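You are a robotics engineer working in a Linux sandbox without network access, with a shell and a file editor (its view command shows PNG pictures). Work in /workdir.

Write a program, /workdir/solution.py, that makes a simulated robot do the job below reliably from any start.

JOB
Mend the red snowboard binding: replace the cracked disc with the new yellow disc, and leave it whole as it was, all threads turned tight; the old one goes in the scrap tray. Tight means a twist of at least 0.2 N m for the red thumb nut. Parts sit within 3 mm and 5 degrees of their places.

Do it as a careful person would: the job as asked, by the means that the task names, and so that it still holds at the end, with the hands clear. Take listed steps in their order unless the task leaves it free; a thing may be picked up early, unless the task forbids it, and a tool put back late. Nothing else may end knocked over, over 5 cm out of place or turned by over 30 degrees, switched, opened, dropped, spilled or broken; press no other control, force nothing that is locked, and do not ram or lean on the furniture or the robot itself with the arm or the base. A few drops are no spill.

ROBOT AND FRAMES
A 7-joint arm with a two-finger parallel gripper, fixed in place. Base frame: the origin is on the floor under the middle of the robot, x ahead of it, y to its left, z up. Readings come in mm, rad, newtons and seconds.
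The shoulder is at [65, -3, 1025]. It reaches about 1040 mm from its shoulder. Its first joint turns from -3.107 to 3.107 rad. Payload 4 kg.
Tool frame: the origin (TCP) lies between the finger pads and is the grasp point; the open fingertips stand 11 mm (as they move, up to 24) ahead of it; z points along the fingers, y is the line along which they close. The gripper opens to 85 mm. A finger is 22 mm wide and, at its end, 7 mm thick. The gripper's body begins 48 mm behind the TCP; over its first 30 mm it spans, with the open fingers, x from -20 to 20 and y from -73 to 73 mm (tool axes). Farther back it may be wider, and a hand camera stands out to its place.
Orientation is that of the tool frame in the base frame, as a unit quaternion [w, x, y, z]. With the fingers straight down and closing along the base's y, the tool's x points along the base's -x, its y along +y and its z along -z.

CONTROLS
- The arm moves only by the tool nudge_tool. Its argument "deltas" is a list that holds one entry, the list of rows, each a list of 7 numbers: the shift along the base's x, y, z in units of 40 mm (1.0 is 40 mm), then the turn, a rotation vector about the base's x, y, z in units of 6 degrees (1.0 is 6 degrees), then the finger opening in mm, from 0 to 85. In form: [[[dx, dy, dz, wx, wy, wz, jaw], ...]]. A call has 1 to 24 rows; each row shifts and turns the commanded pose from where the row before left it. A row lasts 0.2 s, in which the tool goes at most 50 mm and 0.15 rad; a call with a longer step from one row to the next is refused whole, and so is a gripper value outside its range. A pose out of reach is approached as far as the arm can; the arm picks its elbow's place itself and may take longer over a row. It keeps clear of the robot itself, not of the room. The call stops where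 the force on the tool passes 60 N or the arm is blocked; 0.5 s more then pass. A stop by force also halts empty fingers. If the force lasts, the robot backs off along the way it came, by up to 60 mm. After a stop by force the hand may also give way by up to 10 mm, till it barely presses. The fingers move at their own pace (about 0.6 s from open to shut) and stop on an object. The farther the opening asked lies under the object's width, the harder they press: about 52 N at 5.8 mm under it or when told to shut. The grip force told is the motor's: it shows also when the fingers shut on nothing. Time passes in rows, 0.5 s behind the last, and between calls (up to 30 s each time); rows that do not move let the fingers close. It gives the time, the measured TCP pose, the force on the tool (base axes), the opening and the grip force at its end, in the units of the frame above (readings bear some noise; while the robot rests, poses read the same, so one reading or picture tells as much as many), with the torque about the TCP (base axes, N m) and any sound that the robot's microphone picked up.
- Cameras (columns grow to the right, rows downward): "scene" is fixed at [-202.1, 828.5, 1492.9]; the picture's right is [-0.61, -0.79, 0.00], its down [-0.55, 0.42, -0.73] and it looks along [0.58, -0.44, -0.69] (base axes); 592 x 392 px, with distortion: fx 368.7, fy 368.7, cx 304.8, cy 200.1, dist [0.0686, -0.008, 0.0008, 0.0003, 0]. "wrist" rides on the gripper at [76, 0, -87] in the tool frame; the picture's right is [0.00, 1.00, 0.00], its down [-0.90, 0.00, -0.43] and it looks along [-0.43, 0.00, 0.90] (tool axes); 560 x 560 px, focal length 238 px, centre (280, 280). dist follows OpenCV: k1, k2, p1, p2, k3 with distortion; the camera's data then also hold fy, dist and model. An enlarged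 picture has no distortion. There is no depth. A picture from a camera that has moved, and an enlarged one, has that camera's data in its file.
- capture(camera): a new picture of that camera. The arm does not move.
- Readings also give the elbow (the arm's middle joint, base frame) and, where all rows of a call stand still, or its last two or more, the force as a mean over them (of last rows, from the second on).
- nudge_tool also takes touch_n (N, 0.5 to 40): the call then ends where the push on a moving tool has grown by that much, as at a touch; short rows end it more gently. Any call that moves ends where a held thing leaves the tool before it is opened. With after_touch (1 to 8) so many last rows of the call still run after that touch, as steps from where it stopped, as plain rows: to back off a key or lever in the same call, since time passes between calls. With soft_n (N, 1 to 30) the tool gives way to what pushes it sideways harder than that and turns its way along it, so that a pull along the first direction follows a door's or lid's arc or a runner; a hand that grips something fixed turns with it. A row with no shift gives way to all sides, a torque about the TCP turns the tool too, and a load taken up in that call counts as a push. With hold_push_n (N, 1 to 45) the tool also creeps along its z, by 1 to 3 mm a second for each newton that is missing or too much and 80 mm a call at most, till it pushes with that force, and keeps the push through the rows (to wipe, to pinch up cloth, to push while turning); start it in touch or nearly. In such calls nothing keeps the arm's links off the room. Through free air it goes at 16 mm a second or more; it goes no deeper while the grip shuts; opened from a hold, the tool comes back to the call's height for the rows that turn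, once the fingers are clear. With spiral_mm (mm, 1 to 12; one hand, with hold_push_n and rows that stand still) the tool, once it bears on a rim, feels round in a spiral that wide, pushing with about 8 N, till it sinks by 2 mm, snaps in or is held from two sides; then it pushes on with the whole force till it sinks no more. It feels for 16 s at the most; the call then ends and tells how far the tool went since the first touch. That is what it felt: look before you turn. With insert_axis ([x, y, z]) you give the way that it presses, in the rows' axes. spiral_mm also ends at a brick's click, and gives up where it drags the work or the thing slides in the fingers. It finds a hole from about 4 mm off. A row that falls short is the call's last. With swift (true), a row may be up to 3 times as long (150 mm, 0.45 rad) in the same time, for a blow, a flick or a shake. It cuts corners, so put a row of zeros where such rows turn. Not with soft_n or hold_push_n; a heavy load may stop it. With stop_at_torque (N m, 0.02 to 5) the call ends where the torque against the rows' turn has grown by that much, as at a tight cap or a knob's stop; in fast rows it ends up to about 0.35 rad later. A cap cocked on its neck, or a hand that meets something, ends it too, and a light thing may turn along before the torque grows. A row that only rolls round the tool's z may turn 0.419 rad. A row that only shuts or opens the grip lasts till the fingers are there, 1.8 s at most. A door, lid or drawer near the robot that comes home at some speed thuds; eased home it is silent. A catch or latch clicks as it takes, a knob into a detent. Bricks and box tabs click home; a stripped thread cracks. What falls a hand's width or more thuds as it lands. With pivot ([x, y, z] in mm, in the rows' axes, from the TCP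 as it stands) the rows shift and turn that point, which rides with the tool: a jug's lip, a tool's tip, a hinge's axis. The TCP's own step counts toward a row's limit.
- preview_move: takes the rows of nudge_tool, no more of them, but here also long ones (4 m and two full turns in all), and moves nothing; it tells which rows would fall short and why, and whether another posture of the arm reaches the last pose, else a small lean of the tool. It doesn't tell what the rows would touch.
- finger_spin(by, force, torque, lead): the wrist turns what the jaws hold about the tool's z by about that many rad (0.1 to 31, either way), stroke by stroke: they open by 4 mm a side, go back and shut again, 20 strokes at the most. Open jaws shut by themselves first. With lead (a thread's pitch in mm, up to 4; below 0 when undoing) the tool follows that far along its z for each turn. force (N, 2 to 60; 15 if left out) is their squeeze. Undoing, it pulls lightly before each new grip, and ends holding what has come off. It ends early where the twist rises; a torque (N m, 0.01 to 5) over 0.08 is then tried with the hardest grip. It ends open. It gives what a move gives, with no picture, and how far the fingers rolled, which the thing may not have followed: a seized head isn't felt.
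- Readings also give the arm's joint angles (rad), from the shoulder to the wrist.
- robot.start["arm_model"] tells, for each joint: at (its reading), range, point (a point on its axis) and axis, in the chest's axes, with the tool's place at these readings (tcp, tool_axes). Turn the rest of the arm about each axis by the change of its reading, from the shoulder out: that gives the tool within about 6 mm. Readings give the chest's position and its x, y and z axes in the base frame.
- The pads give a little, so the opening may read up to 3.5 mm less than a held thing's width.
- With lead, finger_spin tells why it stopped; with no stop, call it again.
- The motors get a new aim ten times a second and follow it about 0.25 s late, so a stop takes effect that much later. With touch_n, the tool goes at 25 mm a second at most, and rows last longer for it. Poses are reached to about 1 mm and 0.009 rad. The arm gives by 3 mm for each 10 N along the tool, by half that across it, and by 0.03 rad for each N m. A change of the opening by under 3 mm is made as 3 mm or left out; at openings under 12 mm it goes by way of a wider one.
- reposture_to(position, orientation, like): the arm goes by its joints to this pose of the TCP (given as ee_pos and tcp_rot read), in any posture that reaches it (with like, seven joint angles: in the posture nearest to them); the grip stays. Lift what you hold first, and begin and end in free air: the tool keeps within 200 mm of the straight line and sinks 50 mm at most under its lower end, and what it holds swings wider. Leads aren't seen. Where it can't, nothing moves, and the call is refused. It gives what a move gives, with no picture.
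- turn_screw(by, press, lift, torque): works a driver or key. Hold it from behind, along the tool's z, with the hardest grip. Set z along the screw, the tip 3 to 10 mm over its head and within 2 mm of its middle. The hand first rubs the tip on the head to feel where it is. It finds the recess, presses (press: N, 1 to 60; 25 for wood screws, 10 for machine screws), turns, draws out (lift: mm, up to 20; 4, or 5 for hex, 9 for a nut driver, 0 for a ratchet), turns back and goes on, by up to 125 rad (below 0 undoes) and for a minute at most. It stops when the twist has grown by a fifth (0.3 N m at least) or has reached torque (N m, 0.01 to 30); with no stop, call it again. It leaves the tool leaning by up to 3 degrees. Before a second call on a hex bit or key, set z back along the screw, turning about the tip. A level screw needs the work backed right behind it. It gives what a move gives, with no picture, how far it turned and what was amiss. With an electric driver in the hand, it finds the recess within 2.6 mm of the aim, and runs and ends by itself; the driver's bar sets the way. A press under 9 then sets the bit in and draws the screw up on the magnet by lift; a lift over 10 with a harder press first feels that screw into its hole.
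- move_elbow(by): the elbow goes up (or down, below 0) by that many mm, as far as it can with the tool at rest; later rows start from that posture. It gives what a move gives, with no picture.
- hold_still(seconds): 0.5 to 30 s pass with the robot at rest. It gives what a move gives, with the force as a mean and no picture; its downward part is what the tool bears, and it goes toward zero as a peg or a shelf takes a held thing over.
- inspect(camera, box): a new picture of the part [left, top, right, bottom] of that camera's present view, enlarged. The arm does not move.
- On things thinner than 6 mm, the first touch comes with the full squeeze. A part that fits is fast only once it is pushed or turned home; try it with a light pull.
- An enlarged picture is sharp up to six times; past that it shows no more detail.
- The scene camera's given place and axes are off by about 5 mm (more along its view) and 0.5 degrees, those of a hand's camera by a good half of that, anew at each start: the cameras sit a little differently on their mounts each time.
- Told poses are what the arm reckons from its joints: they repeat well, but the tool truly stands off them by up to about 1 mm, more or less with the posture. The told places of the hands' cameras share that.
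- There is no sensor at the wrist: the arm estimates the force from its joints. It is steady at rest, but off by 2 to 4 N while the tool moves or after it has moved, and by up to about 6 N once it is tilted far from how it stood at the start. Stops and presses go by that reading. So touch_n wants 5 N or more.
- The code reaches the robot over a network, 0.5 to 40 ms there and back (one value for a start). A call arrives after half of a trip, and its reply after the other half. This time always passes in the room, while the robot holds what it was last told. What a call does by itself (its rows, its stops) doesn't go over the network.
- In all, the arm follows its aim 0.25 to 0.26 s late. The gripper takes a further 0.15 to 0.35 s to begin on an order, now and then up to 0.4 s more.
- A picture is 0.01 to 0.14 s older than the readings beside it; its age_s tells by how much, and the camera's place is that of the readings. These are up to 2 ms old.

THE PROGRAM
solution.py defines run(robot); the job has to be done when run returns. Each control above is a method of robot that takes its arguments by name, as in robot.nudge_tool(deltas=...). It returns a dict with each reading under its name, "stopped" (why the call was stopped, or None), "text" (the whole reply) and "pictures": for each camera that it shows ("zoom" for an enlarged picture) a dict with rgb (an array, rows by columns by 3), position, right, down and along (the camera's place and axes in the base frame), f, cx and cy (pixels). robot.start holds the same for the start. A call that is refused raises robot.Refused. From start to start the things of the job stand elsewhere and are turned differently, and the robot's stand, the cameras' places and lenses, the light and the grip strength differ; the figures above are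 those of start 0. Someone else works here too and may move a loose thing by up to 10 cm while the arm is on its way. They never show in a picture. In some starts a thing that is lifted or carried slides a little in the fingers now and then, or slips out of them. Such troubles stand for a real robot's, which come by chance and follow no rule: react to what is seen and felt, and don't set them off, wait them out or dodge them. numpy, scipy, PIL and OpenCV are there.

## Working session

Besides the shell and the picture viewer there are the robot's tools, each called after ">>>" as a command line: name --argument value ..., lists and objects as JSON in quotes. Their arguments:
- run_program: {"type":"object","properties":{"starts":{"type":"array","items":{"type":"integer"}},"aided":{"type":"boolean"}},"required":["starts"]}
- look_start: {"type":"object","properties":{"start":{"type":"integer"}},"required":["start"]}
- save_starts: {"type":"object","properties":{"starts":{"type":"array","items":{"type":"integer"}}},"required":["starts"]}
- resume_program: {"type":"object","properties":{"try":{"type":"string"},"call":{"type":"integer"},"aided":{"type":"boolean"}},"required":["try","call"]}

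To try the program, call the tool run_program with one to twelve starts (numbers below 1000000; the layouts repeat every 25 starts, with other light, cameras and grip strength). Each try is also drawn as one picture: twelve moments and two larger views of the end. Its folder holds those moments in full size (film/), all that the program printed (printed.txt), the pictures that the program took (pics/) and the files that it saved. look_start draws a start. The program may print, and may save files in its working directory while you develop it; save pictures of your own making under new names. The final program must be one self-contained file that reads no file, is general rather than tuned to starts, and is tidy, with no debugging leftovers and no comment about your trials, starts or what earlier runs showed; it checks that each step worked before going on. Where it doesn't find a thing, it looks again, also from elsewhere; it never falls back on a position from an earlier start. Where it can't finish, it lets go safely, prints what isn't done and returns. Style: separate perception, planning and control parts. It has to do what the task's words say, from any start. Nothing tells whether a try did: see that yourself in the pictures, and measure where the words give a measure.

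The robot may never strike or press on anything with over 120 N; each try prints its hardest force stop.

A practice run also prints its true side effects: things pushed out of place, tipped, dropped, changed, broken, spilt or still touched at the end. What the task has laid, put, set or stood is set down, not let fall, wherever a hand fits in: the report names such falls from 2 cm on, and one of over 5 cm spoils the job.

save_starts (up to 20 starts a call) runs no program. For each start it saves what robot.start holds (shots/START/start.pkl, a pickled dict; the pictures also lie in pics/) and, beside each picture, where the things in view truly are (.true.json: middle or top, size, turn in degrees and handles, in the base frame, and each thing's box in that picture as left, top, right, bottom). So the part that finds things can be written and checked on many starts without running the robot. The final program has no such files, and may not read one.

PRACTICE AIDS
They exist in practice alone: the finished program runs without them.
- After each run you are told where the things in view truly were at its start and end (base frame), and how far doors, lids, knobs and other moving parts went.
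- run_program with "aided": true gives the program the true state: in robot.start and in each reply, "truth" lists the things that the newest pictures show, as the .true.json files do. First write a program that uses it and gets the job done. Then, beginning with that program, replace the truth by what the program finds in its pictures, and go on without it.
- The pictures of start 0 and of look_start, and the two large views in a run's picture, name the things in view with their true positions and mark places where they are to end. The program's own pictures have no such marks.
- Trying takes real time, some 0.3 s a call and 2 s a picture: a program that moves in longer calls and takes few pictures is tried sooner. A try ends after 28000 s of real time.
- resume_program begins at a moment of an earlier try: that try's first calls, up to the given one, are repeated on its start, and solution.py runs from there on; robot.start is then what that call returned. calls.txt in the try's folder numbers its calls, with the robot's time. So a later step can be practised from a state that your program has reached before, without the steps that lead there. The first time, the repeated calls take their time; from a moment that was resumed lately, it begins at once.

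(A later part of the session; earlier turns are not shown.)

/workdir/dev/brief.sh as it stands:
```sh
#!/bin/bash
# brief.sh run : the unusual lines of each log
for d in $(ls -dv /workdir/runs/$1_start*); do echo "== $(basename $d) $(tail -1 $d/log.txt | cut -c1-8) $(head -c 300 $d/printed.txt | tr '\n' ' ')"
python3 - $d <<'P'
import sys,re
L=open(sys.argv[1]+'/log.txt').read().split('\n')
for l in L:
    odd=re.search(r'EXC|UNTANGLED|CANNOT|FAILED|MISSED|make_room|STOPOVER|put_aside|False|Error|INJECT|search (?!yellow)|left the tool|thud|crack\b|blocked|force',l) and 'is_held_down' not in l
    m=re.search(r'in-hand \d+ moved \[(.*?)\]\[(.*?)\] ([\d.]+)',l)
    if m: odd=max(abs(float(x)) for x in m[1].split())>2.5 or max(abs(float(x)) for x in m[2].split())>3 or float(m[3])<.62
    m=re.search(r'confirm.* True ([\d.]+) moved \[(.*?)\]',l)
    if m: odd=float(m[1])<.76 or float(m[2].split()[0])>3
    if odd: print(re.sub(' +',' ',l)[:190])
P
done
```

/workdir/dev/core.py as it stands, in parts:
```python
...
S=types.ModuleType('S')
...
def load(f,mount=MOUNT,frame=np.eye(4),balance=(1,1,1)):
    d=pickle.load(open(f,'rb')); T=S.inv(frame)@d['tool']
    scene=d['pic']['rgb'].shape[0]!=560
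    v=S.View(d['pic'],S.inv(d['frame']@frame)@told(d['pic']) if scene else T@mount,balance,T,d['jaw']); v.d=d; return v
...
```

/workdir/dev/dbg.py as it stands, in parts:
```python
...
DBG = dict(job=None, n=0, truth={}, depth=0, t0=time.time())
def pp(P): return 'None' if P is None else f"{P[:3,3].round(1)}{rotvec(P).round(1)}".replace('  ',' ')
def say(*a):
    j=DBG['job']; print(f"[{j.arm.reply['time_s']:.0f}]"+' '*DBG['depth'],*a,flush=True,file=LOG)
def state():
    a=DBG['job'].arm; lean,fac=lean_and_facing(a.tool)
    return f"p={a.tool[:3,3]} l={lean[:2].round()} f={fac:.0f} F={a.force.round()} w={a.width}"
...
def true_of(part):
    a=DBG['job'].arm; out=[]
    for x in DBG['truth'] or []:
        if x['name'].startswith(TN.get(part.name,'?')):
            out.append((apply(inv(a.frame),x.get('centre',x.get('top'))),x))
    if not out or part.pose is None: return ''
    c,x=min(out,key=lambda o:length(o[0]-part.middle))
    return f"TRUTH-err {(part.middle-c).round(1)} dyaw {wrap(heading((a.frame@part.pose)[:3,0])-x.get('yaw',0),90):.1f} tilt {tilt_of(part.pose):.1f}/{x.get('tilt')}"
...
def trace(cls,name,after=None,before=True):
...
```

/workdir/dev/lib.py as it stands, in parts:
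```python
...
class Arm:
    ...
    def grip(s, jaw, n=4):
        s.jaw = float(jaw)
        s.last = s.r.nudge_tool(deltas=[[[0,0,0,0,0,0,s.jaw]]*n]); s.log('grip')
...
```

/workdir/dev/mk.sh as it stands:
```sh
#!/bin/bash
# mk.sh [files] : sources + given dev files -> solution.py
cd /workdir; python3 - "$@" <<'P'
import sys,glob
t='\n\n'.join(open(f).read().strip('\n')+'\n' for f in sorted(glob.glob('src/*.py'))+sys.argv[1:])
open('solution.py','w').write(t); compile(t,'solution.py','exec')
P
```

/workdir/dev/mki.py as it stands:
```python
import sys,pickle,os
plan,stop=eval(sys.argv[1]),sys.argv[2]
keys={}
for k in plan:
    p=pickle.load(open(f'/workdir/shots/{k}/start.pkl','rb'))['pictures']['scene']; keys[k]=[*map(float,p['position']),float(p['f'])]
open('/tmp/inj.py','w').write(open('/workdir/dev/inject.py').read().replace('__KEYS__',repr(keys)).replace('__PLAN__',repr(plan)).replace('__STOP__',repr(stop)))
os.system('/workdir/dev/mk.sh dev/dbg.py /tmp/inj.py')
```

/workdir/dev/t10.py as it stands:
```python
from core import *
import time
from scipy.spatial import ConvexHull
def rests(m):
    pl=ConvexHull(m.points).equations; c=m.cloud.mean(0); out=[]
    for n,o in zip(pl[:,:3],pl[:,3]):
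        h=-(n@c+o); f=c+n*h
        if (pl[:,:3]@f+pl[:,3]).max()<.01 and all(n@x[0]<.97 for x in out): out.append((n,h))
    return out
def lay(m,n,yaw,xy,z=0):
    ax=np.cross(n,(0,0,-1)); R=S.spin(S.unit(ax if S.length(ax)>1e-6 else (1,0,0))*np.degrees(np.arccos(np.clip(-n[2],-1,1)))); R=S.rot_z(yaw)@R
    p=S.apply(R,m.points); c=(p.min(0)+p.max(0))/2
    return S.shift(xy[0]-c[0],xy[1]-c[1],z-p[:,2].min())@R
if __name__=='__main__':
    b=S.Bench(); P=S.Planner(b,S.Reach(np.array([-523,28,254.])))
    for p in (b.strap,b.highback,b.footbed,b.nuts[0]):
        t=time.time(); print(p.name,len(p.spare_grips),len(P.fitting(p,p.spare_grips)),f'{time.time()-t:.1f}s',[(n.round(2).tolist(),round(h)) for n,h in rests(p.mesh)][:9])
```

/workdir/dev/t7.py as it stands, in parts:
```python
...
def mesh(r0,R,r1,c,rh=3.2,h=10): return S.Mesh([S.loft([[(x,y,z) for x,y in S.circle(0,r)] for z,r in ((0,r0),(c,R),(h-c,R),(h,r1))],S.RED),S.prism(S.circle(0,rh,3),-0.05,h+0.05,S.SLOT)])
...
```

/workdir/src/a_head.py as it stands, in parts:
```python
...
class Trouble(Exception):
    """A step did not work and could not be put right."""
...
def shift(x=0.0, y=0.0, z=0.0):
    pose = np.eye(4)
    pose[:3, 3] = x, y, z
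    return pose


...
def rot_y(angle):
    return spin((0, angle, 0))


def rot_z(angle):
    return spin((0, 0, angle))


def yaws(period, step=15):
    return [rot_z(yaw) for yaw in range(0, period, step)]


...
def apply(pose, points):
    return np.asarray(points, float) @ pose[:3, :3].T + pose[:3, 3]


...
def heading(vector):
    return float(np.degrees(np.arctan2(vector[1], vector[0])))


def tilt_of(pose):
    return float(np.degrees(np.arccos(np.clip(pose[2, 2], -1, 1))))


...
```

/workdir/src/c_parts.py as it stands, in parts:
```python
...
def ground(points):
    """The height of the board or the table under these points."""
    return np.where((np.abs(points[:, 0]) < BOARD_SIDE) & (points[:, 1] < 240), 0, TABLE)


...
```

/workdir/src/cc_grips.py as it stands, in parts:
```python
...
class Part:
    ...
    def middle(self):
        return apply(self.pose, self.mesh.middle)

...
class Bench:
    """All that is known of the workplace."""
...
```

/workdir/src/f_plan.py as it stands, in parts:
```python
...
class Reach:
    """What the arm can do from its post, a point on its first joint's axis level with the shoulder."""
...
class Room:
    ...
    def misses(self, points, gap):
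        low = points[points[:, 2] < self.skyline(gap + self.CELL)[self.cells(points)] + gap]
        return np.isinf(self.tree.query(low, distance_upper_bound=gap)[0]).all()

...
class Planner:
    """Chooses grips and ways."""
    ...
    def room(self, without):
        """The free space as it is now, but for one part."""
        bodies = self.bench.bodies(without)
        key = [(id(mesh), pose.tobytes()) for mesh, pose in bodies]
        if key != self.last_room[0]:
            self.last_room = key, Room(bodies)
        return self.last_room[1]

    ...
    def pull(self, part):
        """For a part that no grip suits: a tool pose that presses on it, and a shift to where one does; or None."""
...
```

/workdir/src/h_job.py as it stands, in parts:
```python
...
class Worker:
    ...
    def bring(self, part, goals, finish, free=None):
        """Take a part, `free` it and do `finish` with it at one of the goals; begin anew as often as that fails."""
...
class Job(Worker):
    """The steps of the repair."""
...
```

```bash
cd /workdir; grep -v "in-hand\|  load\|recognise\|spots" runs/034_start17/log.txt | sed 's/  */ /g' | cut -c1-220 | head -42
```

```text
[453] FLIP 0
[453] bring thumb nut
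[464] confirm thumb nut 001 True 0.96 moved [1.1 0.7] [ 1. -119.9 0.4][-0. -0. -0.7] TRUTH-err [ 1.1 0.3 -0. ] dyaw 28.3 tilt 0.0/0
[470] feel 0.2 p=[ 0.9 -119.7 26.5] l=[ 0. -0.] f=-1 F=[ 1. -1. 1.] w=33.9
[472] take True cost 3 p=[ 0.8 -119.6 26.5] l=[ 0. -0.] f=-1 F=[ 1. -1. 1.] w=24.3 goal [25. 0. 17.][0. 0. 0.]
[478] confirm footbed 003 True 0.94 moved [0.8 0.2] [ -0.5 135.5 -4.9][-0. -0.2 0.1] TRUTH-err [0.6 0.5 0.2] dyaw 0.1 tilt 0.2/0
[482] feel 0.7 p=[-10.5 135.3 63.6] l=[-0. 0.] f=32 F=[-0. 0. 2.] w=24.3
[484] ! stopped in row 4: F touch
[484] feel 6.3 p=[-10.9 135.6 55.3] l=[-0. 0.] f=32 F=[-0. 0. 2.] w=24.3
[486] let go p=[-11.1 135.3 100.1] l=[-0. 0.] f=32 F=[-0. 0. -0.] w=33.9
[487] confirm thumb nut 005 True 0.96 moved [0.5 0.7] [-10.7 135.7 29.4][-0. -0. 30.7] TRUTH-err [1.4 0.6 0. ] dyaw 27.7 tilt 0.0/0
[487] roll_nut
[498] feel 0.4 p=[-17.7 147.6 53.8] l=[-47. -27.] f=-60 F=[-2. 2. 4.] w=33.9
[512] ! stopped in row 4: F touch
[512] feel 10.9 p=[ -2.3 120.3 60.2] l=[22. 12.] f=-60 F=[1. 2. 1.] w=24.0
[518] rolled p=[-17.2 147.9 66.7] l=[-48. -27.] f=-60 F=[-2. 2. 3.] w=33.9 [ 96. 68. 21. 56. 36. 74. -116.] [(array([ 0.7, -184.6, 5.4]), 0), (array([ -7.1, 134.4, 41.4]), 90)]
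[518] roll_nut
[524] feel 0.3 p=[-18. 148.2 53.6] l=[-48. -28.] f=-60 F=[-0. 3. 4.] w=33.9
[537] feel 0.8 p=[ -5.3 126.4 55.5] l=[22. 12.] f=-60 F=[0. 1. 1.] w=24.8
[544] rolled p=[-17.2 147.7 66.8] l=[-48. -27.] f=-60 F=[-2. 2. 4.] w=33.6 [ 96. 68. 21. 57. 36. 73. -116.] [(array([ 0.7, -184.6, 5.4]), 0), (array([ -9.9, 134.4, 34.4]), 180)]
[550] confirm thumb nut 006 True 0.97 moved [1.5 0.1] [ -9.4 135. 29.8][-0. -0.1 30.6] TRUTH-err [0.5 0.6 0.4] dyaw -30.4 tilt 0.1/180
[550] FLIP 1
[550] bring thumb nut
[553] confirm thumb nut 007 True 0.96 moved [0.8 3.8] [ -8.7 135.3 29.9][-0. -0.2 34.4] TRUTH-err [1.2 1. 0.5] dyaw -30.6 tilt 0.2/180
[561] feel 0.6 p=[ -8.5 134.9 55.8] l=[ 0. -0.] f=21 F=[-0. 0. 0.] w=34.4
[563] take True cost 3 p=[ -8.6 134.8 55.9] l=[ 0. -0.] f=21 F=[-0. -0. 1.] w=24.0 goal [25. 0. 17.][ 0. 0. 30.]
[568] confirm footbed 009 True 0.94 moved [0.2 0.2] [ -0.7 135.4 -4.9][-0. -0.3 0. ] TRUTH-err [0.4 0.4 0.2] dyaw 0.0 tilt 0.3/0
[572] feel 0.3 p=[-10.4 135.8 63.9] l=[1. 0.] f=21 F=[1. 2. 1.] w=24.0
[573] ! stopped in row 4: F touch
[573] feel 6.3 p=[-10.1 135.9 56. ] l=[1. 0.] f=21 F=[-0. 0. 1.] w=24.0
[576] let go p=[-10.7 135.1 101.3] l=[1. 0.] f=21 F=[ 0. 2. -0.] w=33.9
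[576] confirm thumb nut 011 True 0.96 moved [0.6 1.7] [-10.6 135.8 29.4][-0.1 -0. 31.7] TRUTH-err [ 0.8 0. -0. ] dyaw -31.3 tilt 0.1/180
[576] roll_nut
[586] feel 0.6 p=[-17.4 148.5 53.4] l=[-47. -27.] f=-60 F=[-1. 2. 2.] w=33.9
[599] ! stopped in row 4: F touch
[599] feel 9.9 p=[ -1.7 121.1 59.3] l=[22. 13.] f=-60 F=[ 1. 3. -0.] w=24.8
[606] rolled p=[-18.4 148.6 66.8] l=[-47. -28.] f=-60 F=[-2. 3. 3.] w=34.4 [ 99. 69. 29. 58. 28. 70. -113.] [(array([ 0.7, -184.6, 5.4]), 0), (array([ -9.9, 132.9, 41.4]), 90)]
[606] roll_nut
[610] feel 0.5 p=[-18.1 148.1 53.6] l=[-48. -27.] f=-60 F=[-1. 4. 3.] w=34.4
[624] feel 0.5 p=[ -5.9 127.5 55.4] l=[22. 13.] f=-60 F=[1. 1. 2.] w=24.8
[631] rolled p=[-17.9 147.9 67.1] l=[-47. -27.] f=-60 F=[1. 3. 4.] w=33.6 [ 99. 69. 30. 58. 28. 70. -112.] [(array([ 0.7, -184.6, 5.4]), 0), (array([ -9.9, 135.8, 34.4]), 0)]
[637] confirm thumb nut 012 True 0.97 moved [0.8 1.3] [ -9.9 136.1 29.7][-0.1 -0. 28.4] TRUTH-err [0. 0.3 0.3] dyaw 37.4 tilt 0.1/0
```

```bash
cd /workdir/dev; cat t13.py; cat t11.py
```

```text
# moved loose things: does the planner get them to their goals?
from core import *
import time
POSTS=[[-523,28],[-622,-72],[-455,-80],[-572,-122],[-522,78],[-622,-23],[-472,-72],[-573,-23]]
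rng=np.random.default_rng(int(sys.argv[1])); name=sys.argv[2]
class W(S.Job):
    def __init__(s,b,P): s.bench,s.planner,s.log=b,P,[]
    def take(s,part,t): s.load=part; s.t=t; s.log.append(f"{part.name[:5]}:{S.tilt_of(part.pose@t.grip.pose@S.DOWNWARD):.0f}->{S.apply(t.goal,part.mesh.middle)[:2].round().astype(int)}"); return True
    def lift(s,p): p.fast=False; return True
    def set_down(s,g): s.load.pose=g; return True
    def click_home(s,g): s.load.pose=g; s.load.fast=True; return True
def slide(b,p):
    room=S.Room(b.bodies(p)); z0=S.apply(p.pose,p.mesh.points)[:,2].min()
    room.points=room.points[(room.points[:,2]>z0+2.5)]; room.points=np.vstack([room.points]+[room.points[room.points[:,2]<z0+40]*(1,1,0)+(0,0,z0+5)]*(name=='nut'))
    for _ in range(200):
        a=rng.uniform(0,2*np.pi); d=np.array([np.cos(a),np.sin(a),0]); L=rng.uniform(40,100); turn=rng.uniform(-90,90); best=None; hop=rng.random()<.5
        for u in np.arange(2,L,2):
            q=S.shift(*d*u)@S.about(p.middle,S.rot_z(turn*u/100))@p.pose; c=S.apply(q,p.mesh.cloud[::2]); m=S.apply(q,p.mesh.middle)
            if not room.misses(c,6) or (z0>-10 and (abs(m[0])>88 or m[1]>200)) or not -130<m[0]<230:
                if hop: continue
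                break
            best=q,u
        if best and best[1]>30: return best[0]
bad=0; N=int(sys.argv[3]); kinds={}
for trial in range(N):
    post=np.array(POSTS[trial%8]+[254.]); b=S.Bench(); P=S.Planner(b,S.Reach(post))
    b.new_disc.pose=S.HOME; b.tray.pose=S.shift(-70,400,-32)@S.rot_z(90); b.old_disc.pose=b.tray.pose@S.shift(0,0,3.5)
    if len(sys.argv)>5:
        b.footbed.park=S.shift(0,135,-5)
        for q,xy in zip(b.nuts,eval(sys.argv[5])): q.park=S.shift(*xy)
    for q in (b.strap,b.highback,b.footbed,*b.nuts): q.pose=q.park; q.fast=False
    order=[*b.nuts,b.footbed,b.highback,b.strap]
    p=b.nuts[rng.integers(2)] if name=='nut' else getattr(b,name)
    if name=='new_disc':
        from layouts import layout
        while 1:
            T=layout(int(rng.integers(13)))
            if 'yellow disc' in T and 'bind scrap' in T: break
        bp=T['red baseplate']; yaw=bp['yaw']+90
        s=np.array(T['red highback']['centre'][:2])-bp['centre'][:2]; yaw+=180*round((S.heading(s)-yaw)/180)
        F=S.shift(*bp['centre'][:2],772)@S.rot_z(yaw)@S.shift(-4.2,0,0); post=P.reach.post=S.apply(S.inv(F),(60,0,1025)); y=T['yellow disc']; tr=T['bind scrap']
        p.pose=S.shift(*S.apply(S.inv(F),y['centre'])[:2],-32.5)@S.rot_z(y['yaw']+90-yaw); b.tray.pose=S.shift(*S.apply(S.inv(F),tr['top'])[:2],-32)@S.rot_z(tr['yaw']-yaw); b.old_disc.pose=b.tray.pose@S.shift(0,0,3.5)
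    else:
        for q in order[:order.index(p)]: q.pose=q.home; q.fast=True
    q=slide(b,p)
    if q is None: print('stuck'); continue
    p.note(q,p.pose); at=p.middle.round(); w=W(b,P); t=time.time()
    goals=[p.home@t for t in S.yaws(360,30)] if name=='nut' else [S.HOME,S.rot_z(180)] if name=='new_disc' else [p.home]
    try:
        w.bring(p,goals,w.click_home); ok=True; n=len(w.log)
        for r in order[order.index(p)+1:] if p in order else []:
            w.bring(r,[r.home@t for t in S.yaws(360,30)] if r in b.nuts else [r.home],w.click_home); w.log.pop()
    except S.Trouble as e: ok=False; bad+=1
    kinds[len(w.log)]=kinds.get(len(w.log),0)+1
    if not ok or len(w.log)>int(sys.argv[4]): print('ok ' if ok else 'BAD',post[:2].round(),at[:2],round(S.heading(q[:3,0])),' '.join(w.log),f'{time.time()-t:.0f}s',flush=True)
print(name,'bad',bad,'of',N,kinds)
from t10 import *
rng=np.random.default_rng(int(sys.argv[1])); name=sys.argv[2]
for trial in range(int(sys.argv[3])):
    post=np.array([[-523,28,254.],[-622,-72,254],[-455,-80,254],[-572,-122,254]][trial%4])
    b=S.Bench(); P=S.Planner(b,S.Reach(post))
    b.new_disc.pose=S.shift(100,340,-32.5); b.tray.pose=S.shift(-70,400,-32)
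    p=getattr(b,name) if name!='nut' else b.nuts[0]
    if name!='strap': b.strap.pose=b.strap.park; b.strap.fast=False
    if name=='nut':
        for q in (b.highback,b.footbed): q.pose=q.park; q.fast=False
    R=[r for r in rests(p.mesh) if abs(r[0][2])<(.7 if name!='nut' else .1)]; n=R[rng.integers(len(R))][0]
    room=S.Room(b.bodies(p))
    while True:
        pose=lay(p.mesh,n,rng.uniform(0,360) if rng.random()<.4 else rng.normal(0,15),(rng.uniform(-40,40),rng.uniform(-190,-100)))
        c=S.apply(pose,p.mesh.cloud)
        if room.misses(c[c[:,2]>5],2): break
    p.pose=pose; out=[]; t=time.time(); goals=[p.park] if trial%2 else [p.home]
    for k in range(4):
        r=P.transfer(p,p.pose,goals,p.grips)
        if r: out.append(f'direct {r.cost:.0f}'); break
        r=P.stopover(p,goals)
        if r is None: out.append('NONE'); break
        out.append(f"-> {S.apply(r.goal,p.mesh.middle).round()} tilt {S.tilt_of(r.goal):.0f} leans {S.tilt_of(p.pose@r.grip.pose@S.DOWNWARD):.0f}/{S.tilt_of(r.goal@r.grip.pose@S.DOWNWARD):.0f} w{r.grip.width} c{r.cost:.0f}"); p.pose=r.goal
        if any(r.goal is g for g in goals): break
    print(post[:2],n.round(1),S.apply(pose,p.mesh.middle).round(),out,f'{time.time()-t:.0f}s',flush=True)
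```

```bash
cd /workdir/dev; cat > t29.py <<'E'
# dropped nuts: is there a chain of means to the stud?
from core import *
import time,collections
POSTS=[[-523,28],[-622,-72],[-455,-80],[-572,-122],[-522,78],[-622,-23],[-472,-72],[-573,-23]]
rng=np.random.default_rng(int(sys.argv[1]))
class W(S.Job):
    def __init__(s,b,P): s.bench,s.planner,s.log=b,P,[]
    def take(s,part,t): s.load=part; s.t=t; s.log.append(f"{part.name[:5]}:w{t.grip.width:.0f},c{t.grip.cost:.0f},{S.tilt_of(part.pose@t.grip.pose@S.DOWNWARD):.0f}>{S.tilt_of(t.goal@t.grip.pose@S.DOWNWARD):.0f}->{S.apply(t.goal,part.mesh.middle)[:2].round().astype(int)}"); return True
    def lift(s,p): p.fast=False; return True
    def locate(s,p): pass
    def set_down(s,g):
        if 20<S.tilt_of(g)<60: g=S.shift(*S.apply(g,s.load.mesh.middle)[:2],S.apply(g,s.load.mesh.points)[:,2].min()-4)
        s.load.pose=g; return True
    def click_home(s,g): s.load.pose=g; s.load.fast=True; return True
    def drag(s,p):
        q=s.planner.pull(p)
        if q is None: raise S.Trouble('x')
        s.log.append(f'pull{q[1][:2,3].round()}'); p.pose=q[1]@p.pose
C=collections.Counter()
for trial in range(int(sys.argv[2])):
    post=np.array(POSTS[trial%8]+[254.]); b=S.Bench(); P=S.Planner(b,S.Reach(post))
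    b.new_disc.pose=S.HOME; b.tray.pose=S.shift(-70,400,-32)@S.rot_z(90); b.old_disc.pose=b.tray.pose@S.shift(0,0,3.5)
    for q in (b.strap,b.highback,b.footbed,*b.nuts): q.pose=q.park; q.fast=False
    p=b.nuts[0]; room=P.room(p); edge=rng.random()<.3
    while True:
        xy=rng.normal(0,55),rng.uniform(-260,60); z=S.ground(np.array([[*xy,0]]))[0]
        if abs(abs(xy[0])-97)<6: continue
        if abs(xy[1])<48 and abs(xy[0])<85: z=5 if np.hypot(*xy)>57 else 7.7
        pose=S.shift(*xy,z)@S.rot_z(rng.uniform(0,360))@(S.shift(-5,0,12.1)@S.rot_y(90) if edge else S.HOME)
        c=S.apply(pose,p.mesh.cloud)
        if room.misses(c[c[:,2]>z+2.2],1.8): break
    p.pose=pose; at=p.middle.round(); w=W(b,P); t=time.time()
    try: w.bring(p,[p.home@t for t in S.yaws(360,30)],w.click_home); ok=True
    except S.Trouble as e: ok=False
    C[edge,ok]+=1
    if not ok or len(w.log)>2+edge or edge and len(sys.argv)>3: print('ok ' if ok else 'BAD','edge' if edge else 'flat',post[:2].round(),at,round(S.heading(pose[:3,2])),' '.join(w.log)[:230],f'{time.time()-t:.0f}s',flush=True)
print(C)
E
(timeout 560 python3 t29.py 1 40 v > /tmp/a.txt &  timeout 560 python3 t29.py 2 40 > /tmp/b.txt; wait); cat /tmp/a.txt /tmp/b.txt | sed 's/  */ /g'
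```

```text
ok edge [-572. -122.] [116. -60. -20.] -80 strap:w44,c0,0>0->[-132 20] pull[20. 0.] thumb:w10,c0,4>4->[ 65 -160] thumb:w24,c0,0>42->[ 65 -160] thumb:w24,c0,0>0->[25 0] 297s
ok edge [-573. -23.] [ 15. -30. 20.] -59 thumb:w24,c20,20>62->[-132 20] thumb:w24,c0,0>0->[25 0] 55s
ok edge [-523. 28.] [ -18. -242. 12.] 99 thumb:w24,c0,0>0->[ -15 -120] strap:w44,c0,0>0->[ 132 -160] pull[15. 26.] thumb:w24,c0,10>43->[ -15 -200] thumb:w24,c0,0>0->[25 0] 315s
ok flat [-622. -23.] [ 79. -244. 5.] 0 strap:w44,c15,15>15->[-132 20] thumb:w24,c42,24>24->[ 65 -160] thumb:w24,c0,0>0->[25 0] 55s
```

```bash
cd /workdir/dev; cat >> inject.py <<'E'
_thread=Job.start_thread
def _th(s,goal):
    for item in DBG['todo']:
        if item[0] in('flip','edge') and s.load is s.bench.nuts[item[1]] and item[2]>0:
            item[2]-=1; DBG['edge']=item[0]=='edge'; say('INJECT no thread'); return False
    return _thread(s,goal)
Job.start_thread=_th
_roll=Job.roll_nut
def _ro(s,swing):
    DBG['rolls']=DBG.get('rolls',0)+1
    if DBG.get('edge') and DBG['rolls']==2: say('INJECT left on edge'); return
    _roll(s,swing); s.arm.robot.capture(camera='wrist'); say('rolled',state(),np.degrees(s.arm.reply['joint angles']).round(),[x.get('tilt') for x in DBG['truth'] or [] if x['name'].startswith('red thumb')])
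Job.roll_nut=_ro
E
cat >> dbg.py <<'E'
trace(Worker,'drag',lambda s,r,p:say('DRAGGED',pp(p.pose),true_of(p))); trace(Job,'turn_over')
E
sed -i 's/EXC|UNTANGLED/EXC|DRAGGED|turn_over|rolled|move_elbow|UNTANGLED/' brief.sh
python3 mki.py "{1:[('flip',0,3)],16:[('flip',1,3)],5:[('edge',0,3)],3:[('edge',1,3)],10:[('thumb nut',1,0.9),('thumb nut',4,0.3)]}" ""
```

```text
(no output)
```

>>> run_program --starts '[17,18,22,1,16,5,3,10,117,118,122,114]' --aided true

```text
start 17: the program ran to its end; ended at 1009 s after 726 calls; force stops 0; side effects: none; picture: runs/035_start17/film.png
truly, at the start (base frame, mm): red baseplate middle [452.0, 494.0, 788.0], turned -45.0 degrees; yellow disc middle [292.0, 778.0, 748.0], turned -64.0 degrees; red-striped footbed middle [452.0, 495.0, 792.0], turned -45.0 degrees; red highback middle [497.0, 540.0, 849.0], turned -45.0 degrees; red strap middle [424.0, 467.0, 829.0], turned -45.0 degrees; cracked disc middle [449.0, 491.0, 781.0], turned -45.0 degrees; bind scrap top [113.0, 721.0, 744.0], turned -45.0 degrees; blue strap middle [651.0, 240.0, 829.0], turned -45.0 degrees; blue-striped footbed middle [678.0, 268.0, 792.0], turned -45.0 degrees; green disc middle [675.0, 265.0, 781.0], turned -45.0 degrees; blue baseplate middle [678.0, 268.0, 788.0], turned -45.0 degrees; blue highback middle [723.0, 313.0, 849.0], turned -45.0 degrees
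truly, at the end (base frame, mm): red baseplate middle [452.0, 494.0, 788.0], turned -45.0 degrees; yellow disc middle [449.0, 491.0, 781.0], turned -45.0 degrees; red-striped footbed middle [452.0, 495.0, 792.0], turned -45.0 degrees; red highback middle [497.0, 540.0, 849.0], turned -45.0 degrees; red strap middle [424.0, 467.0, 829.0], turned -45.0 degrees; cracked disc middle [114.0, 721.0, 752.0], turned -15.0 degrees; bind scrap top [113.0, 721.0, 744.0], turned -45.0 degrees; blue strap middle [651.0, 240.0, 829.0], turned -45.0 degrees; blue highback middle [723.0, 313.0, 849.0], turned -45.0 degrees; blue-striped footbed middle [678.0, 268.0, 792.0], turned -45.0 degrees; blue baseplate middle [678.0, 268.0, 788.0], turned -45.0 degrees; green disc middle [675.0, 265.0, 781.0], turned -45.0 degrees; leaflet middle [570.0, 831.0, 873.0], turned -45.0 degrees
The binding is mended and the cracked disc lies in the scrap tray.
real 3419 cpu 58

start 18: the program ran to its end; ended at 1020 s after 725 calls; force stops 0; side effects: none; picture: runs/035_start18/film.png
truly, at the start (base frame, mm): red baseplate middle [452.0, 494.0, 788.0], turned -45.0 degrees; yellow disc middle [264.0, 777.0, 748.0], turned 70.0 degrees; red-striped footbed middle [452.0, 495.0, 792.0], turned -45.0 degrees; red highback middle [497.0, 540.0, 849.0], turned -45.0 degrees; red strap middle [424.0, 467.0, 829.0], turned -45.0 degrees; cracked disc middle [449.0, 492.0, 781.0], turned -45.0 degrees; bind scrap top [113.0, 721.0, 744.0], turned -45.0 degrees; blue strap middle [650.0, 241.0, 829.0], turned -45.0 degrees; blue-striped footbed middle [678.0, 268.0, 792.0], turned -45.0 degrees; green disc middle [675.0, 265.0, 781.0], turned -45.0 degrees; blue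 baseplate middle [678.0, 268.0, 788.0], turned -45.0 degrees
truly, at the end (base frame, mm): red baseplate middle [452.0, 494.0, 788.0], turned -45.0 degrees; yellow disc middle [449.0, 492.0, 781.0], turned 134.0 degrees; red-striped footbed middle [452.0, 495.0, 792.0], turned -45.0 degrees; red highback middle [497.0, 540.0, 849.0], turned -45.0 degrees; red strap middle [424.0, 467.0, 829.0], turned -45.0 degrees; cracked disc middle [115.0, 723.0, 752.0], turned -15.0 degrees; bind scrap top [113.0, 721.0, 744.0], turned -45.0 degrees; blue strap middle [650.0, 241.0, 829.0], turned -45.0 degrees; blue highback middle [723.0, 314.0, 849.0], turned -45.0 degrees; leaflet middle [612.0, 724.0, 873.0], turned -51.0 degrees; blue-striped footbed middle [678.0, 268.0, 792.0], turned -45.0 degrees; blue baseplate middle [678.0, 268.0, 788.0], turned -45.0 degrees; green disc middle [675.0, 265.0, 781.0], turned -45.0 degrees
The binding is mended and the cracked disc lies in the scrap tray.
real 3521 cpu 59

start 22: the program ran to its end; ended at 273 s after 142 calls; force stops 0; side effects: none; picture: runs/035_start22/film.png
truly, at the start (base frame, mm): red baseplate middle [452.0, 494.0, 788.0], turned -45.0 degrees; yellow disc middle [310.0, 798.0, 748.0], turned 91.0 degrees; red-striped footbed middle [452.0, 495.0, 792.0], turned -45.0 degrees; red highback middle [497.0, 540.0, 849.0], turned -45.0 degrees; red strap middle [424.0, 467.0, 829.0], turned -45.0 degrees; cracked disc middle [449.0, 491.0, 781.0], turned -45.0 degrees; bind scrap top [113.0, 721.0, 744.0], turned -45.0 degrees; blue strap middle [651.0, 240.0, 829.0], turned -45.0 degrees; blue-striped footbed middle [678.0, 268.0, 792.0], turned -45.0 degrees; green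 disc middle [675.0, 265.0, 781.0], turned -45.0 degrees; blue highback middle [723.0, 313.0, 849.0], turned -45.0 degrees; blue baseplate middle [678.0, 268.0, 788.0], turned -45.0 degrees
truly, at the end (base frame, mm): red baseplate middle [452.0, 494.0, 788.0], turned -45.0 degrees; yellow disc middle [310.0, 798.0, 748.0], turned 91.0 degrees; red-striped footbed middle [452.0, 495.0, 792.0], turned -45.0 degrees; red highback middle [573.0, 402.0, 800.0], turned -46.0 degrees; red strap middle [757.0, 570.0, 756.0], turned -49.0 degrees; cracked disc middle [449.0, 491.0, 781.0], turned -45.0 degrees; bind scrap top [113.0, 721.0, 744.0], turned -45.0 degrees; blue highback middle [723.0, 313.0, 849.0], turned -45.0 degrees; blue strap middle [651.0, 240.0, 829.0], turned -45.0 degrees; blue-striped footbed middle [678.0, 268.0, 792.0], turned -45.0 degrees; blue baseplate middle [678.0, 268.0, 788.0], turned -45.0 degrees; green disc middle [675.0, 265.0, 781.0], turned -45.0 degrees
Stopped: the strap lies where the hand cannot take it. Not done: take off the highback; take off the footbed; note how the baseplate lies; take off a thumb nut; take off a thumb nut; put the cracked disc in the scrap tray; keep the baseplate in its place; fit the yellow disc; keep the baseplate straight; tighten a thumb nut; tighten a thumb nut; see how the baseplate lies; click the footbed home; click the highback home; click the strap home; check the mended binding; last look.
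real 785 cpu 201

start 1: the program ran to its end; ended at 1199 s after 884 calls; force stops 0; side effects: none; picture: runs/035_start1/film.png
truly, at the start (base frame, mm): red baseplate middle [346.0, 388.0, 788.0], turned -45.0 degrees; yellow disc middle [298.0, 689.0, 748.0], turned -105.0 degrees; red-striped footbed middle [346.0, 389.0, 792.0], turned -45.0 degrees; red highback middle [391.0, 434.0, 849.0], turned -45.0 degrees; red strap middle [318.0, 361.0, 829.0], turned -45.0 degrees; cracked disc middle [343.0, 385.0, 781.0], turned -45.0 degrees; bind scrap top [61.0, 723.0, 744.0], turned 137.0 degrees; blue strap middle [544.0, 134.0, 829.0], turned -45.0 degrees
truly, at the end (base frame, mm): red baseplate middle [346.0, 388.0, 788.0], turned -45.0 degrees; yellow disc middle [342.0, 386.0, 781.0], turned -45.0 degrees; red-striped footbed middle [346.0, 389.0, 792.0], turned -45.0 degrees; red highback middle [391.0, 434.0, 849.0], turned -45.0 degrees; red strap middle [318.0, 361.0, 829.0], turned -45.0 degrees; cracked disc middle [61.0, 723.0, 752.0], turned -12.0 degrees; bind scrap top [61.0, 723.0, 744.0], turned 137.0 degrees; blue strap middle [544.0, 134.0, 829.0], turned -45.0 degrees; blue highback middle [617.0, 207.0, 849.0], turned -45.0 degrees; blue-striped footbed middle [572.0, 162.0, 792.0], turned -45.0 degrees; blue baseplate middle [572.0, 162.0, 788.0], turned -45.0 degrees; green disc middle [569.0, 159.0, 781.0], turned -45.0 degrees
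The binding is mended and the cracked disc lies in the scrap tray.
real 3979 cpu 61

start 16: the program ran to its end; ended at 1265 s after 989 calls; force stops 0; side effects: none; picture: runs/035_start16/film.png
truly, at the start (base frame, mm): red baseplate middle [452.0, 282.0, 788.0], turned -45.0 degrees; yellow disc middle [281.0, 598.0, 748.0], turned 140.0 degrees; red-striped footbed middle [452.0, 283.0, 792.0], turned -45.0 degrees; red highback middle [497.0, 328.0, 849.0], turned -45.0 degrees; red strap middle [424.0, 255.0, 829.0], turned -45.0 degrees; cracked disc middle [449.0, 279.0, 781.0], turned -45.0 degrees; bind scrap top [113.0, 509.0, 744.0], turned -45.0 degrees
truly, at the end (base frame, mm): red baseplate middle [452.0, 282.0, 788.0], turned -45.0 degrees; yellow disc middle [448.0, 279.0, 781.0], turned 135.0 degrees; red-striped footbed middle [452.0, 283.0, 792.0], turned -45.0 degrees; red highback middle [497.0, 328.0, 849.0], turned -45.0 degrees; red strap middle [424.0, 255.0, 829.0], turned -45.0 degrees; cracked disc middle [112.0, 510.0, 752.0], turned -15.0 degrees; bind scrap top [113.0, 509.0, 744.0], turned -45.0 degrees; blue strap middle [651.0, 28.0, 829.0], turned -45.0 degrees; blue highback middle [723.0, 101.0, 849.0], turned -45.0 degrees; blue-striped footbed middle [678.0, 56.0, 792.0], turned -45.0 degrees; blue baseplate middle [678.0, 56.0, 788.0], turned -45.0 degrees; green disc middle [675.0, 53.0, 781.0], turned -45.0 degrees; leaflet middle [668.0, 524.0, 873.0], turned -34.0 degrees
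The binding is mended and the cracked disc lies in the scrap tray.
real 4289 cpu 67

start 5: the program ran to its end; ended at 754 s after 483 calls; force stops 0; side effects: none; picture: runs/035_start5/film.png
truly, at the start (base frame, mm): red baseplate middle [381.0, 494.0, 788.0], turned -45.0 degrees; yellow disc middle [213.0, 836.0, 748.0], turned 109.0 degrees; red-striped footbed middle [381.0, 495.0, 792.0], turned -45.0 degrees; red highback middle [426.0, 540.0, 849.0], turned -45.0 degrees; red strap middle [353.0, 467.0, 829.0], turned -45.0 degrees; cracked disc middle [378.0, 492.0, 781.0], turned -45.0 degrees; bind scrap top [42.0, 721.0, 744.0], turned -45.0 degrees; blue strap middle [580.0, 241.0, 829.0], turned -45.0 degrees; blue-striped footbed middle [608.0, 268.0, 792.0], turned -45.0 degrees; blue highback middle [653.0, 313.0, 849.0], turned -45.0 degrees; green disc middle [605.0, 265.0, 781.0], turned -45.0 degrees; blue baseplate middle [607.0, 268.0, 788.0], turned -45.0 degrees
truly, at the end (base frame, mm): red baseplate middle [381.0, 494.0, 788.0], turned -45.0 degrees; yellow disc middle [379.0, 491.0, 781.0], turned 135.0 degrees; red thumb nut middle [271.0, 417.0, 752.0], turned -96.0 degrees; red-striped footbed middle [287.0, 591.0, 786.0], turned -45.0 degrees; red highback middle [432.0, 319.0, 815.0], turned -45.0 degrees; red strap middle [541.0, 428.0, 811.0], turned -45.0 degrees; cracked disc middle [42.0, 723.0, 752.0], turned 15.0 degrees; bind scrap top [42.0, 721.0, 744.0], turned -45.0 degrees
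Stopped: the arm does not get where it has to go. Not done: tighten a thumb nut; tighten a thumb nut; see how the baseplate lies; click the footbed home; click the highback home; click the strap home; check the mended binding; last look.
real 2520 cpu 263

start 3: the program ran to its end; ended at 1233 s after 736 calls; force stops 0; side effects: none; picture: runs/035_start3/film.png
truly, at the start (base frame, mm): red baseplate middle [519.0, 80.0, 788.0], turned -90.0 degrees; yellow disc middle [631.0, 568.0, 748.0], turned -154.0 degrees; red-striped footbed middle [520.0, 80.0, 792.0], turned -90.0 degrees; red highback middle [583.0, 80.0, 849.0], turned -90.0 degrees; red strap middle [480.0, 80.0, 829.0], turned -90.0 degrees; cracked disc middle [515.0, 80.0, 781.0], turned -90.0 degrees; bind scrap top [440.0, 480.0, 744.0], turned -90.0 degrees; blue strap middle [480.0, -240.0, 829.0], turned -90.0 degrees; blue highback middle [583.0, -240.0, 849.0], turned -90.0 degrees; blue-striped footbed middle [519.0, -240.0, 792.0], turned -90.0 degrees; green disc middle [515.0, -240.0, 781.0], turned -90.0 degrees; blue baseplate middle [519.0, -240.0, 788.0], turned -90.0 degrees
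truly, at the end (base frame, mm): red baseplate middle [519.0, 80.0, 788.0], turned -90.0 degrees; yellow disc middle [514.0, 80.0, 781.0], turned -89.0 degrees; red thumb nut middle [386.0, 102.0, 752.0], turned -143.0 degrees; red thumb nut middle [540.0, 80.0, 794.0], turned 140.0 degrees; red-striped footbed middle [520.0, 215.0, 786.0], turned -90.0 degrees; red highback middle [430.0, -80.0, 815.0], turned -90.0 degrees; red strap middle [585.0, -80.0, 811.0], turned -90.0 degrees; cracked disc middle [440.0, 480.0, 752.0], turned -31.0 degrees; bind scrap top [440.0, 480.0, 744.0], turned -90.0 degrees; blue strap middle [480.0, -240.0, 829.0], turned -90.0 degrees; blue-striped footbed middle [519.0, -240.0, 792.0], turned -90.0 degrees; green disc middle [515.0, -240.0, 781.0], turned -90.0 degrees; blue baseplate middle [519.0, -240.0, 788.0], turned -90.0 degrees; blue highback middle [583.0, -240.0, 849.0], turned -90.0 degrees
Stopped: the thumb nut could not be brought to its place. Not done: tighten a thumb nut; see how the baseplate lies; click the footbed home; click the highback home; click the strap home; check the mended binding; last look.
real 4703 cpu 875

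start 10: the program ran to its end; ended at 1009 s after 713 calls; force stops 0; side effects: none; picture: runs/035_start10/film.png
truly, at the start (base frame, mm): red baseplate middle [416.0, 459.0, 788.0], turned -45.0 degrees; yellow disc middle [306.0, 799.0, 748.0], turned -36.0 degrees; red-striped footbed middle [417.0, 459.0, 792.0], turned -45.0 degrees; red highback middle [462.0, 504.0, 849.0], turned -45.0 degrees; red strap middle [389.0, 431.0, 829.0], turned -45.0 degrees; cracked disc middle [414.0, 456.0, 781.0], turned -45.0 degrees; bind scrap top [78.0, 686.0, 744.0], turned -45.0 degrees; scrap tray middle [78.0, 686.0, 752.0], turned -45.0 degrees
truly, at the end (base frame, mm): red baseplate middle [416.0, 459.0, 788.0], turned -45.0 degrees; yellow disc middle [414.0, 456.0, 781.0], turned -45.0 degrees; red-striped footbed middle [417.0, 459.0, 792.0], turned -45.0 degrees; red highback middle [462.0, 504.0, 849.0], turned -45.0 degrees; red strap middle [389.0, 431.0, 829.0], turned -45.0 degrees; cracked disc middle [78.0, 686.0, 752.0], turned -15.0 degrees; bind scrap top [78.0, 686.0, 744.0], turned -45.0 degrees; blue strap middle [615.0, 205.0, 829.0], turned -45.0 degrees; blue highback middle [688.0, 278.0, 849.0], turned -45.0 degrees; blue-striped footbed middle [643.0, 233.0, 792.0], turned -45.0 degrees; blue baseplate middle [643.0, 233.0, 788.0], turned -45.0 degrees; green disc middle [640.0, 230.0, 781.0], turned -45.0 degrees; leaflet middle [680.0, 729.0, 873.0], turned -36.0 degrees
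The binding is mended and the cracked disc lies in the scrap tray.
real 3550 cpu 59

start 117: the program ran to its end; ended at 1189 s after 804 calls; force stops 0; side effects: none; picture: runs/035_start117/film.png
truly, at the start (base frame, mm): red baseplate middle [452.0, 494.0, 788.0], turned -45.0 degrees; yellow disc middle [292.0, 778.0, 748.0], turned -64.0 degrees; red-striped footbed middle [452.0, 495.0, 792.0], turned -45.0 degrees; red highback middle [497.0, 540.0, 849.0], turned -45.0 degrees; red strap middle [424.0, 467.0, 829.0], turned -45.0 degrees; cracked disc middle [449.0, 491.0, 781.0], turned -45.0 degrees; bind scrap top [113.0, 721.0, 744.0], turned -45.0 degrees; blue strap middle [651.0, 240.0, 829.0], turned -45.0 degrees; blue-striped footbed middle [678.0, 268.0, 792.0], turned -45.0 degrees
truly, at the end (base frame, mm): red baseplate middle [452.0, 494.0, 788.0], turned -45.0 degrees; yellow disc middle [449.0, 491.0, 781.0], turned -45.0 degrees; red-striped footbed middle [452.0, 495.0, 792.0], turned -45.0 degrees; red highback middle [497.0, 540.0, 849.0], turned -45.0 degrees; red strap middle [424.0, 467.0, 829.0], turned -45.0 degrees; cracked disc middle [114.0, 721.0, 752.0], turned -15.0 degrees; bind scrap top [113.0, 721.0, 744.0], turned -45.0 degrees; blue strap middle [651.0, 240.0, 829.0], turned -45.0 degrees; blue highback middle [723.0, 313.0, 849.0], turned -45.0 degrees; blue-striped footbed middle [678.0, 268.0, 792.0], turned -45.0 degrees; blue baseplate middle [678.0, 268.0, 788.0], turned -45.0 degrees; green disc middle [675.0, 265.0, 781.0], turned -45.0 degrees; leaflet middle [570.0, 831.0, 873.0], turned -45.0 degrees
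The binding is mended and the cracked disc lies in the scrap tray.
real 4016 cpu 121

start 118: the program ran to its end; ended at 1093 s after 543 calls; force stops 0; side effects: none; picture: runs/035_start118/film.png
truly, at the start (base frame, mm): red baseplate middle [452.0, 494.0, 788.0], turned -45.0 degrees; yellow disc middle [264.0, 777.0, 748.0], turned 70.0 degrees; red-striped footbed middle [452.0, 495.0, 792.0], turned -45.0 degrees; red highback middle [497.0, 540.0, 849.0], turned -45.0 degrees; red strap middle [424.0, 467.0, 829.0], turned -45.0 degrees; cracked disc middle [449.0, 492.0, 781.0], turned -45.0 degrees; bind scrap top [113.0, 721.0, 744.0], turned -45.0 degrees
truly, at the end (base frame, mm): red baseplate middle [452.0, 494.0, 788.0], turned -45.0 degrees; yellow disc middle [449.0, 491.0, 781.0], turned 134.0 degrees; red thumb nut middle [619.0, 408.0, 777.0], turned 34.0 degrees; red thumb nut middle [467.0, 509.0, 794.0], turned -177.0 degrees; red-striped footbed middle [357.0, 591.0, 786.0], turned -45.0 degrees; red highback middle [501.0, 319.0, 815.0], turned -45.0 degrees; red strap middle [611.0, 427.0, 811.0], turned -45.0 degrees; cracked disc middle [112.0, 724.0, 752.0], turned -15.0 degrees; bind scrap top [113.0, 721.0, 744.0], turned -45.0 degrees; leaflet middle [619.0, 726.0, 873.0], turned -49.0 degrees; blue highback middle [723.0, 314.0, 849.0], turned -45.0 degrees
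Stopped: the thumb nut is nowhere to be found. Not done: tighten a thumb nut; see how the baseplate lies; click the footbed home; click the highback home; click the strap home; check the mended binding; last look.
real 3624 cpu 491

start 122: the program ran to its end; ended at 983 s after 661 calls; force stops 0; side effects: none; picture: runs/035_start122/film.png
truly, at the start (base frame, mm): red baseplate middle [452.0, 494.0, 788.0], turned -45.0 degrees; yellow disc middle [310.0, 798.0, 748.0], turned 91.0 degrees; red-striped footbed middle [452.0, 495.0, 792.0], turned -45.0 degrees; red highback middle [497.0, 540.0, 849.0], turned -45.0 degrees; red strap middle [424.0, 467.0, 829.0], turned -45.0 degrees; cracked disc middle [449.0, 491.0, 781.0], turned -45.0 degrees; bind scrap top [113.0, 721.0, 744.0], turned -45.0 degrees; blue strap middle [651.0, 240.0, 829.0], turned -45.0 degrees
truly, at the end (base frame, mm): red baseplate middle [452.0, 494.0, 788.0], turned -45.0 degrees; yellow disc middle [449.0, 492.0, 781.0], turned 134.0 degrees; red-striped footbed middle [452.0, 495.0, 792.0], turned -45.0 degrees; red highback middle [497.0, 540.0, 849.0], turned -45.0 degrees; red strap middle [424.0, 467.0, 829.0], turned -45.0 degrees; cracked disc middle [112.0, 722.0, 752.0], turned -14.0 degrees; bind scrap top [113.0, 721.0, 744.0], turned -45.0 degrees; blue strap middle [651.0, 240.0, 829.0], turned -45.0 degrees; blue highback middle [723.0, 313.0, 849.0], turned -45.0 degrees; blue-striped footbed middle [678.0, 268.0, 792.0], turned -45.0 degrees; blue baseplate middle [678.0, 268.0, 788.0], turned -45.0 degrees; green disc middle [675.0, 265.0, 781.0], turned -45.0 degrees
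The binding is mended and the cracked disc lies in the scrap tray.
real 3365 cpu 53

start 114: the program ran to its end; ended at 1237 s after 799 calls; force stops 0; side effects: none; picture: runs/035_start114/film.png
truly, at the start (base frame, mm): red baseplate middle [452.0, 424.0, 788.0], turned -45.0 degrees; yellow disc middle [316.0, 808.0, 748.0], turned 97.0 degrees; red-striped footbed middle [452.0, 424.0, 792.0], turned -45.0 degrees; red highback middle [497.0, 469.0, 849.0], turned -45.0 degrees; red strap middle [424.0, 396.0, 829.0], turned -45.0 degrees; cracked disc middle [449.0, 421.0, 781.0], turned -45.0 degrees; bind scrap top [113.0, 651.0, 744.0], turned -45.0 degrees; blue strap middle [651.0, 170.0, 829.0], turned -45.0 degrees
truly, at the end (base frame, mm): red baseplate middle [452.0, 424.0, 788.0], turned -45.0 degrees; yellow disc middle [450.0, 421.0, 781.0], turned 134.0 degrees; red-striped footbed middle [452.0, 424.0, 792.0], turned -45.0 degrees; red highback middle [497.0, 469.0, 849.0], turned -45.0 degrees; red strap middle [424.0, 396.0, 829.0], turned -45.0 degrees; cracked disc middle [114.0, 650.0, 752.0], turned -15.0 degrees; bind scrap top [113.0, 651.0, 744.0], turned -45.0 degrees; blue strap middle [651.0, 170.0, 829.0], turned -45.0 degrees; blue highback middle [723.0, 243.0, 849.0], turned -45.0 degrees; blue-striped footbed middle [678.0, 198.0, 792.0], turned -45.0 degrees; blue baseplate middle [678.0, 197.0, 788.0], turned -45.0 degrees; green disc middle [675.0, 195.0, 781.0], turned -45.0 degrees
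The binding is mended and the cracked disc lies in the scrap tray.
real 4177 cpu 365
```

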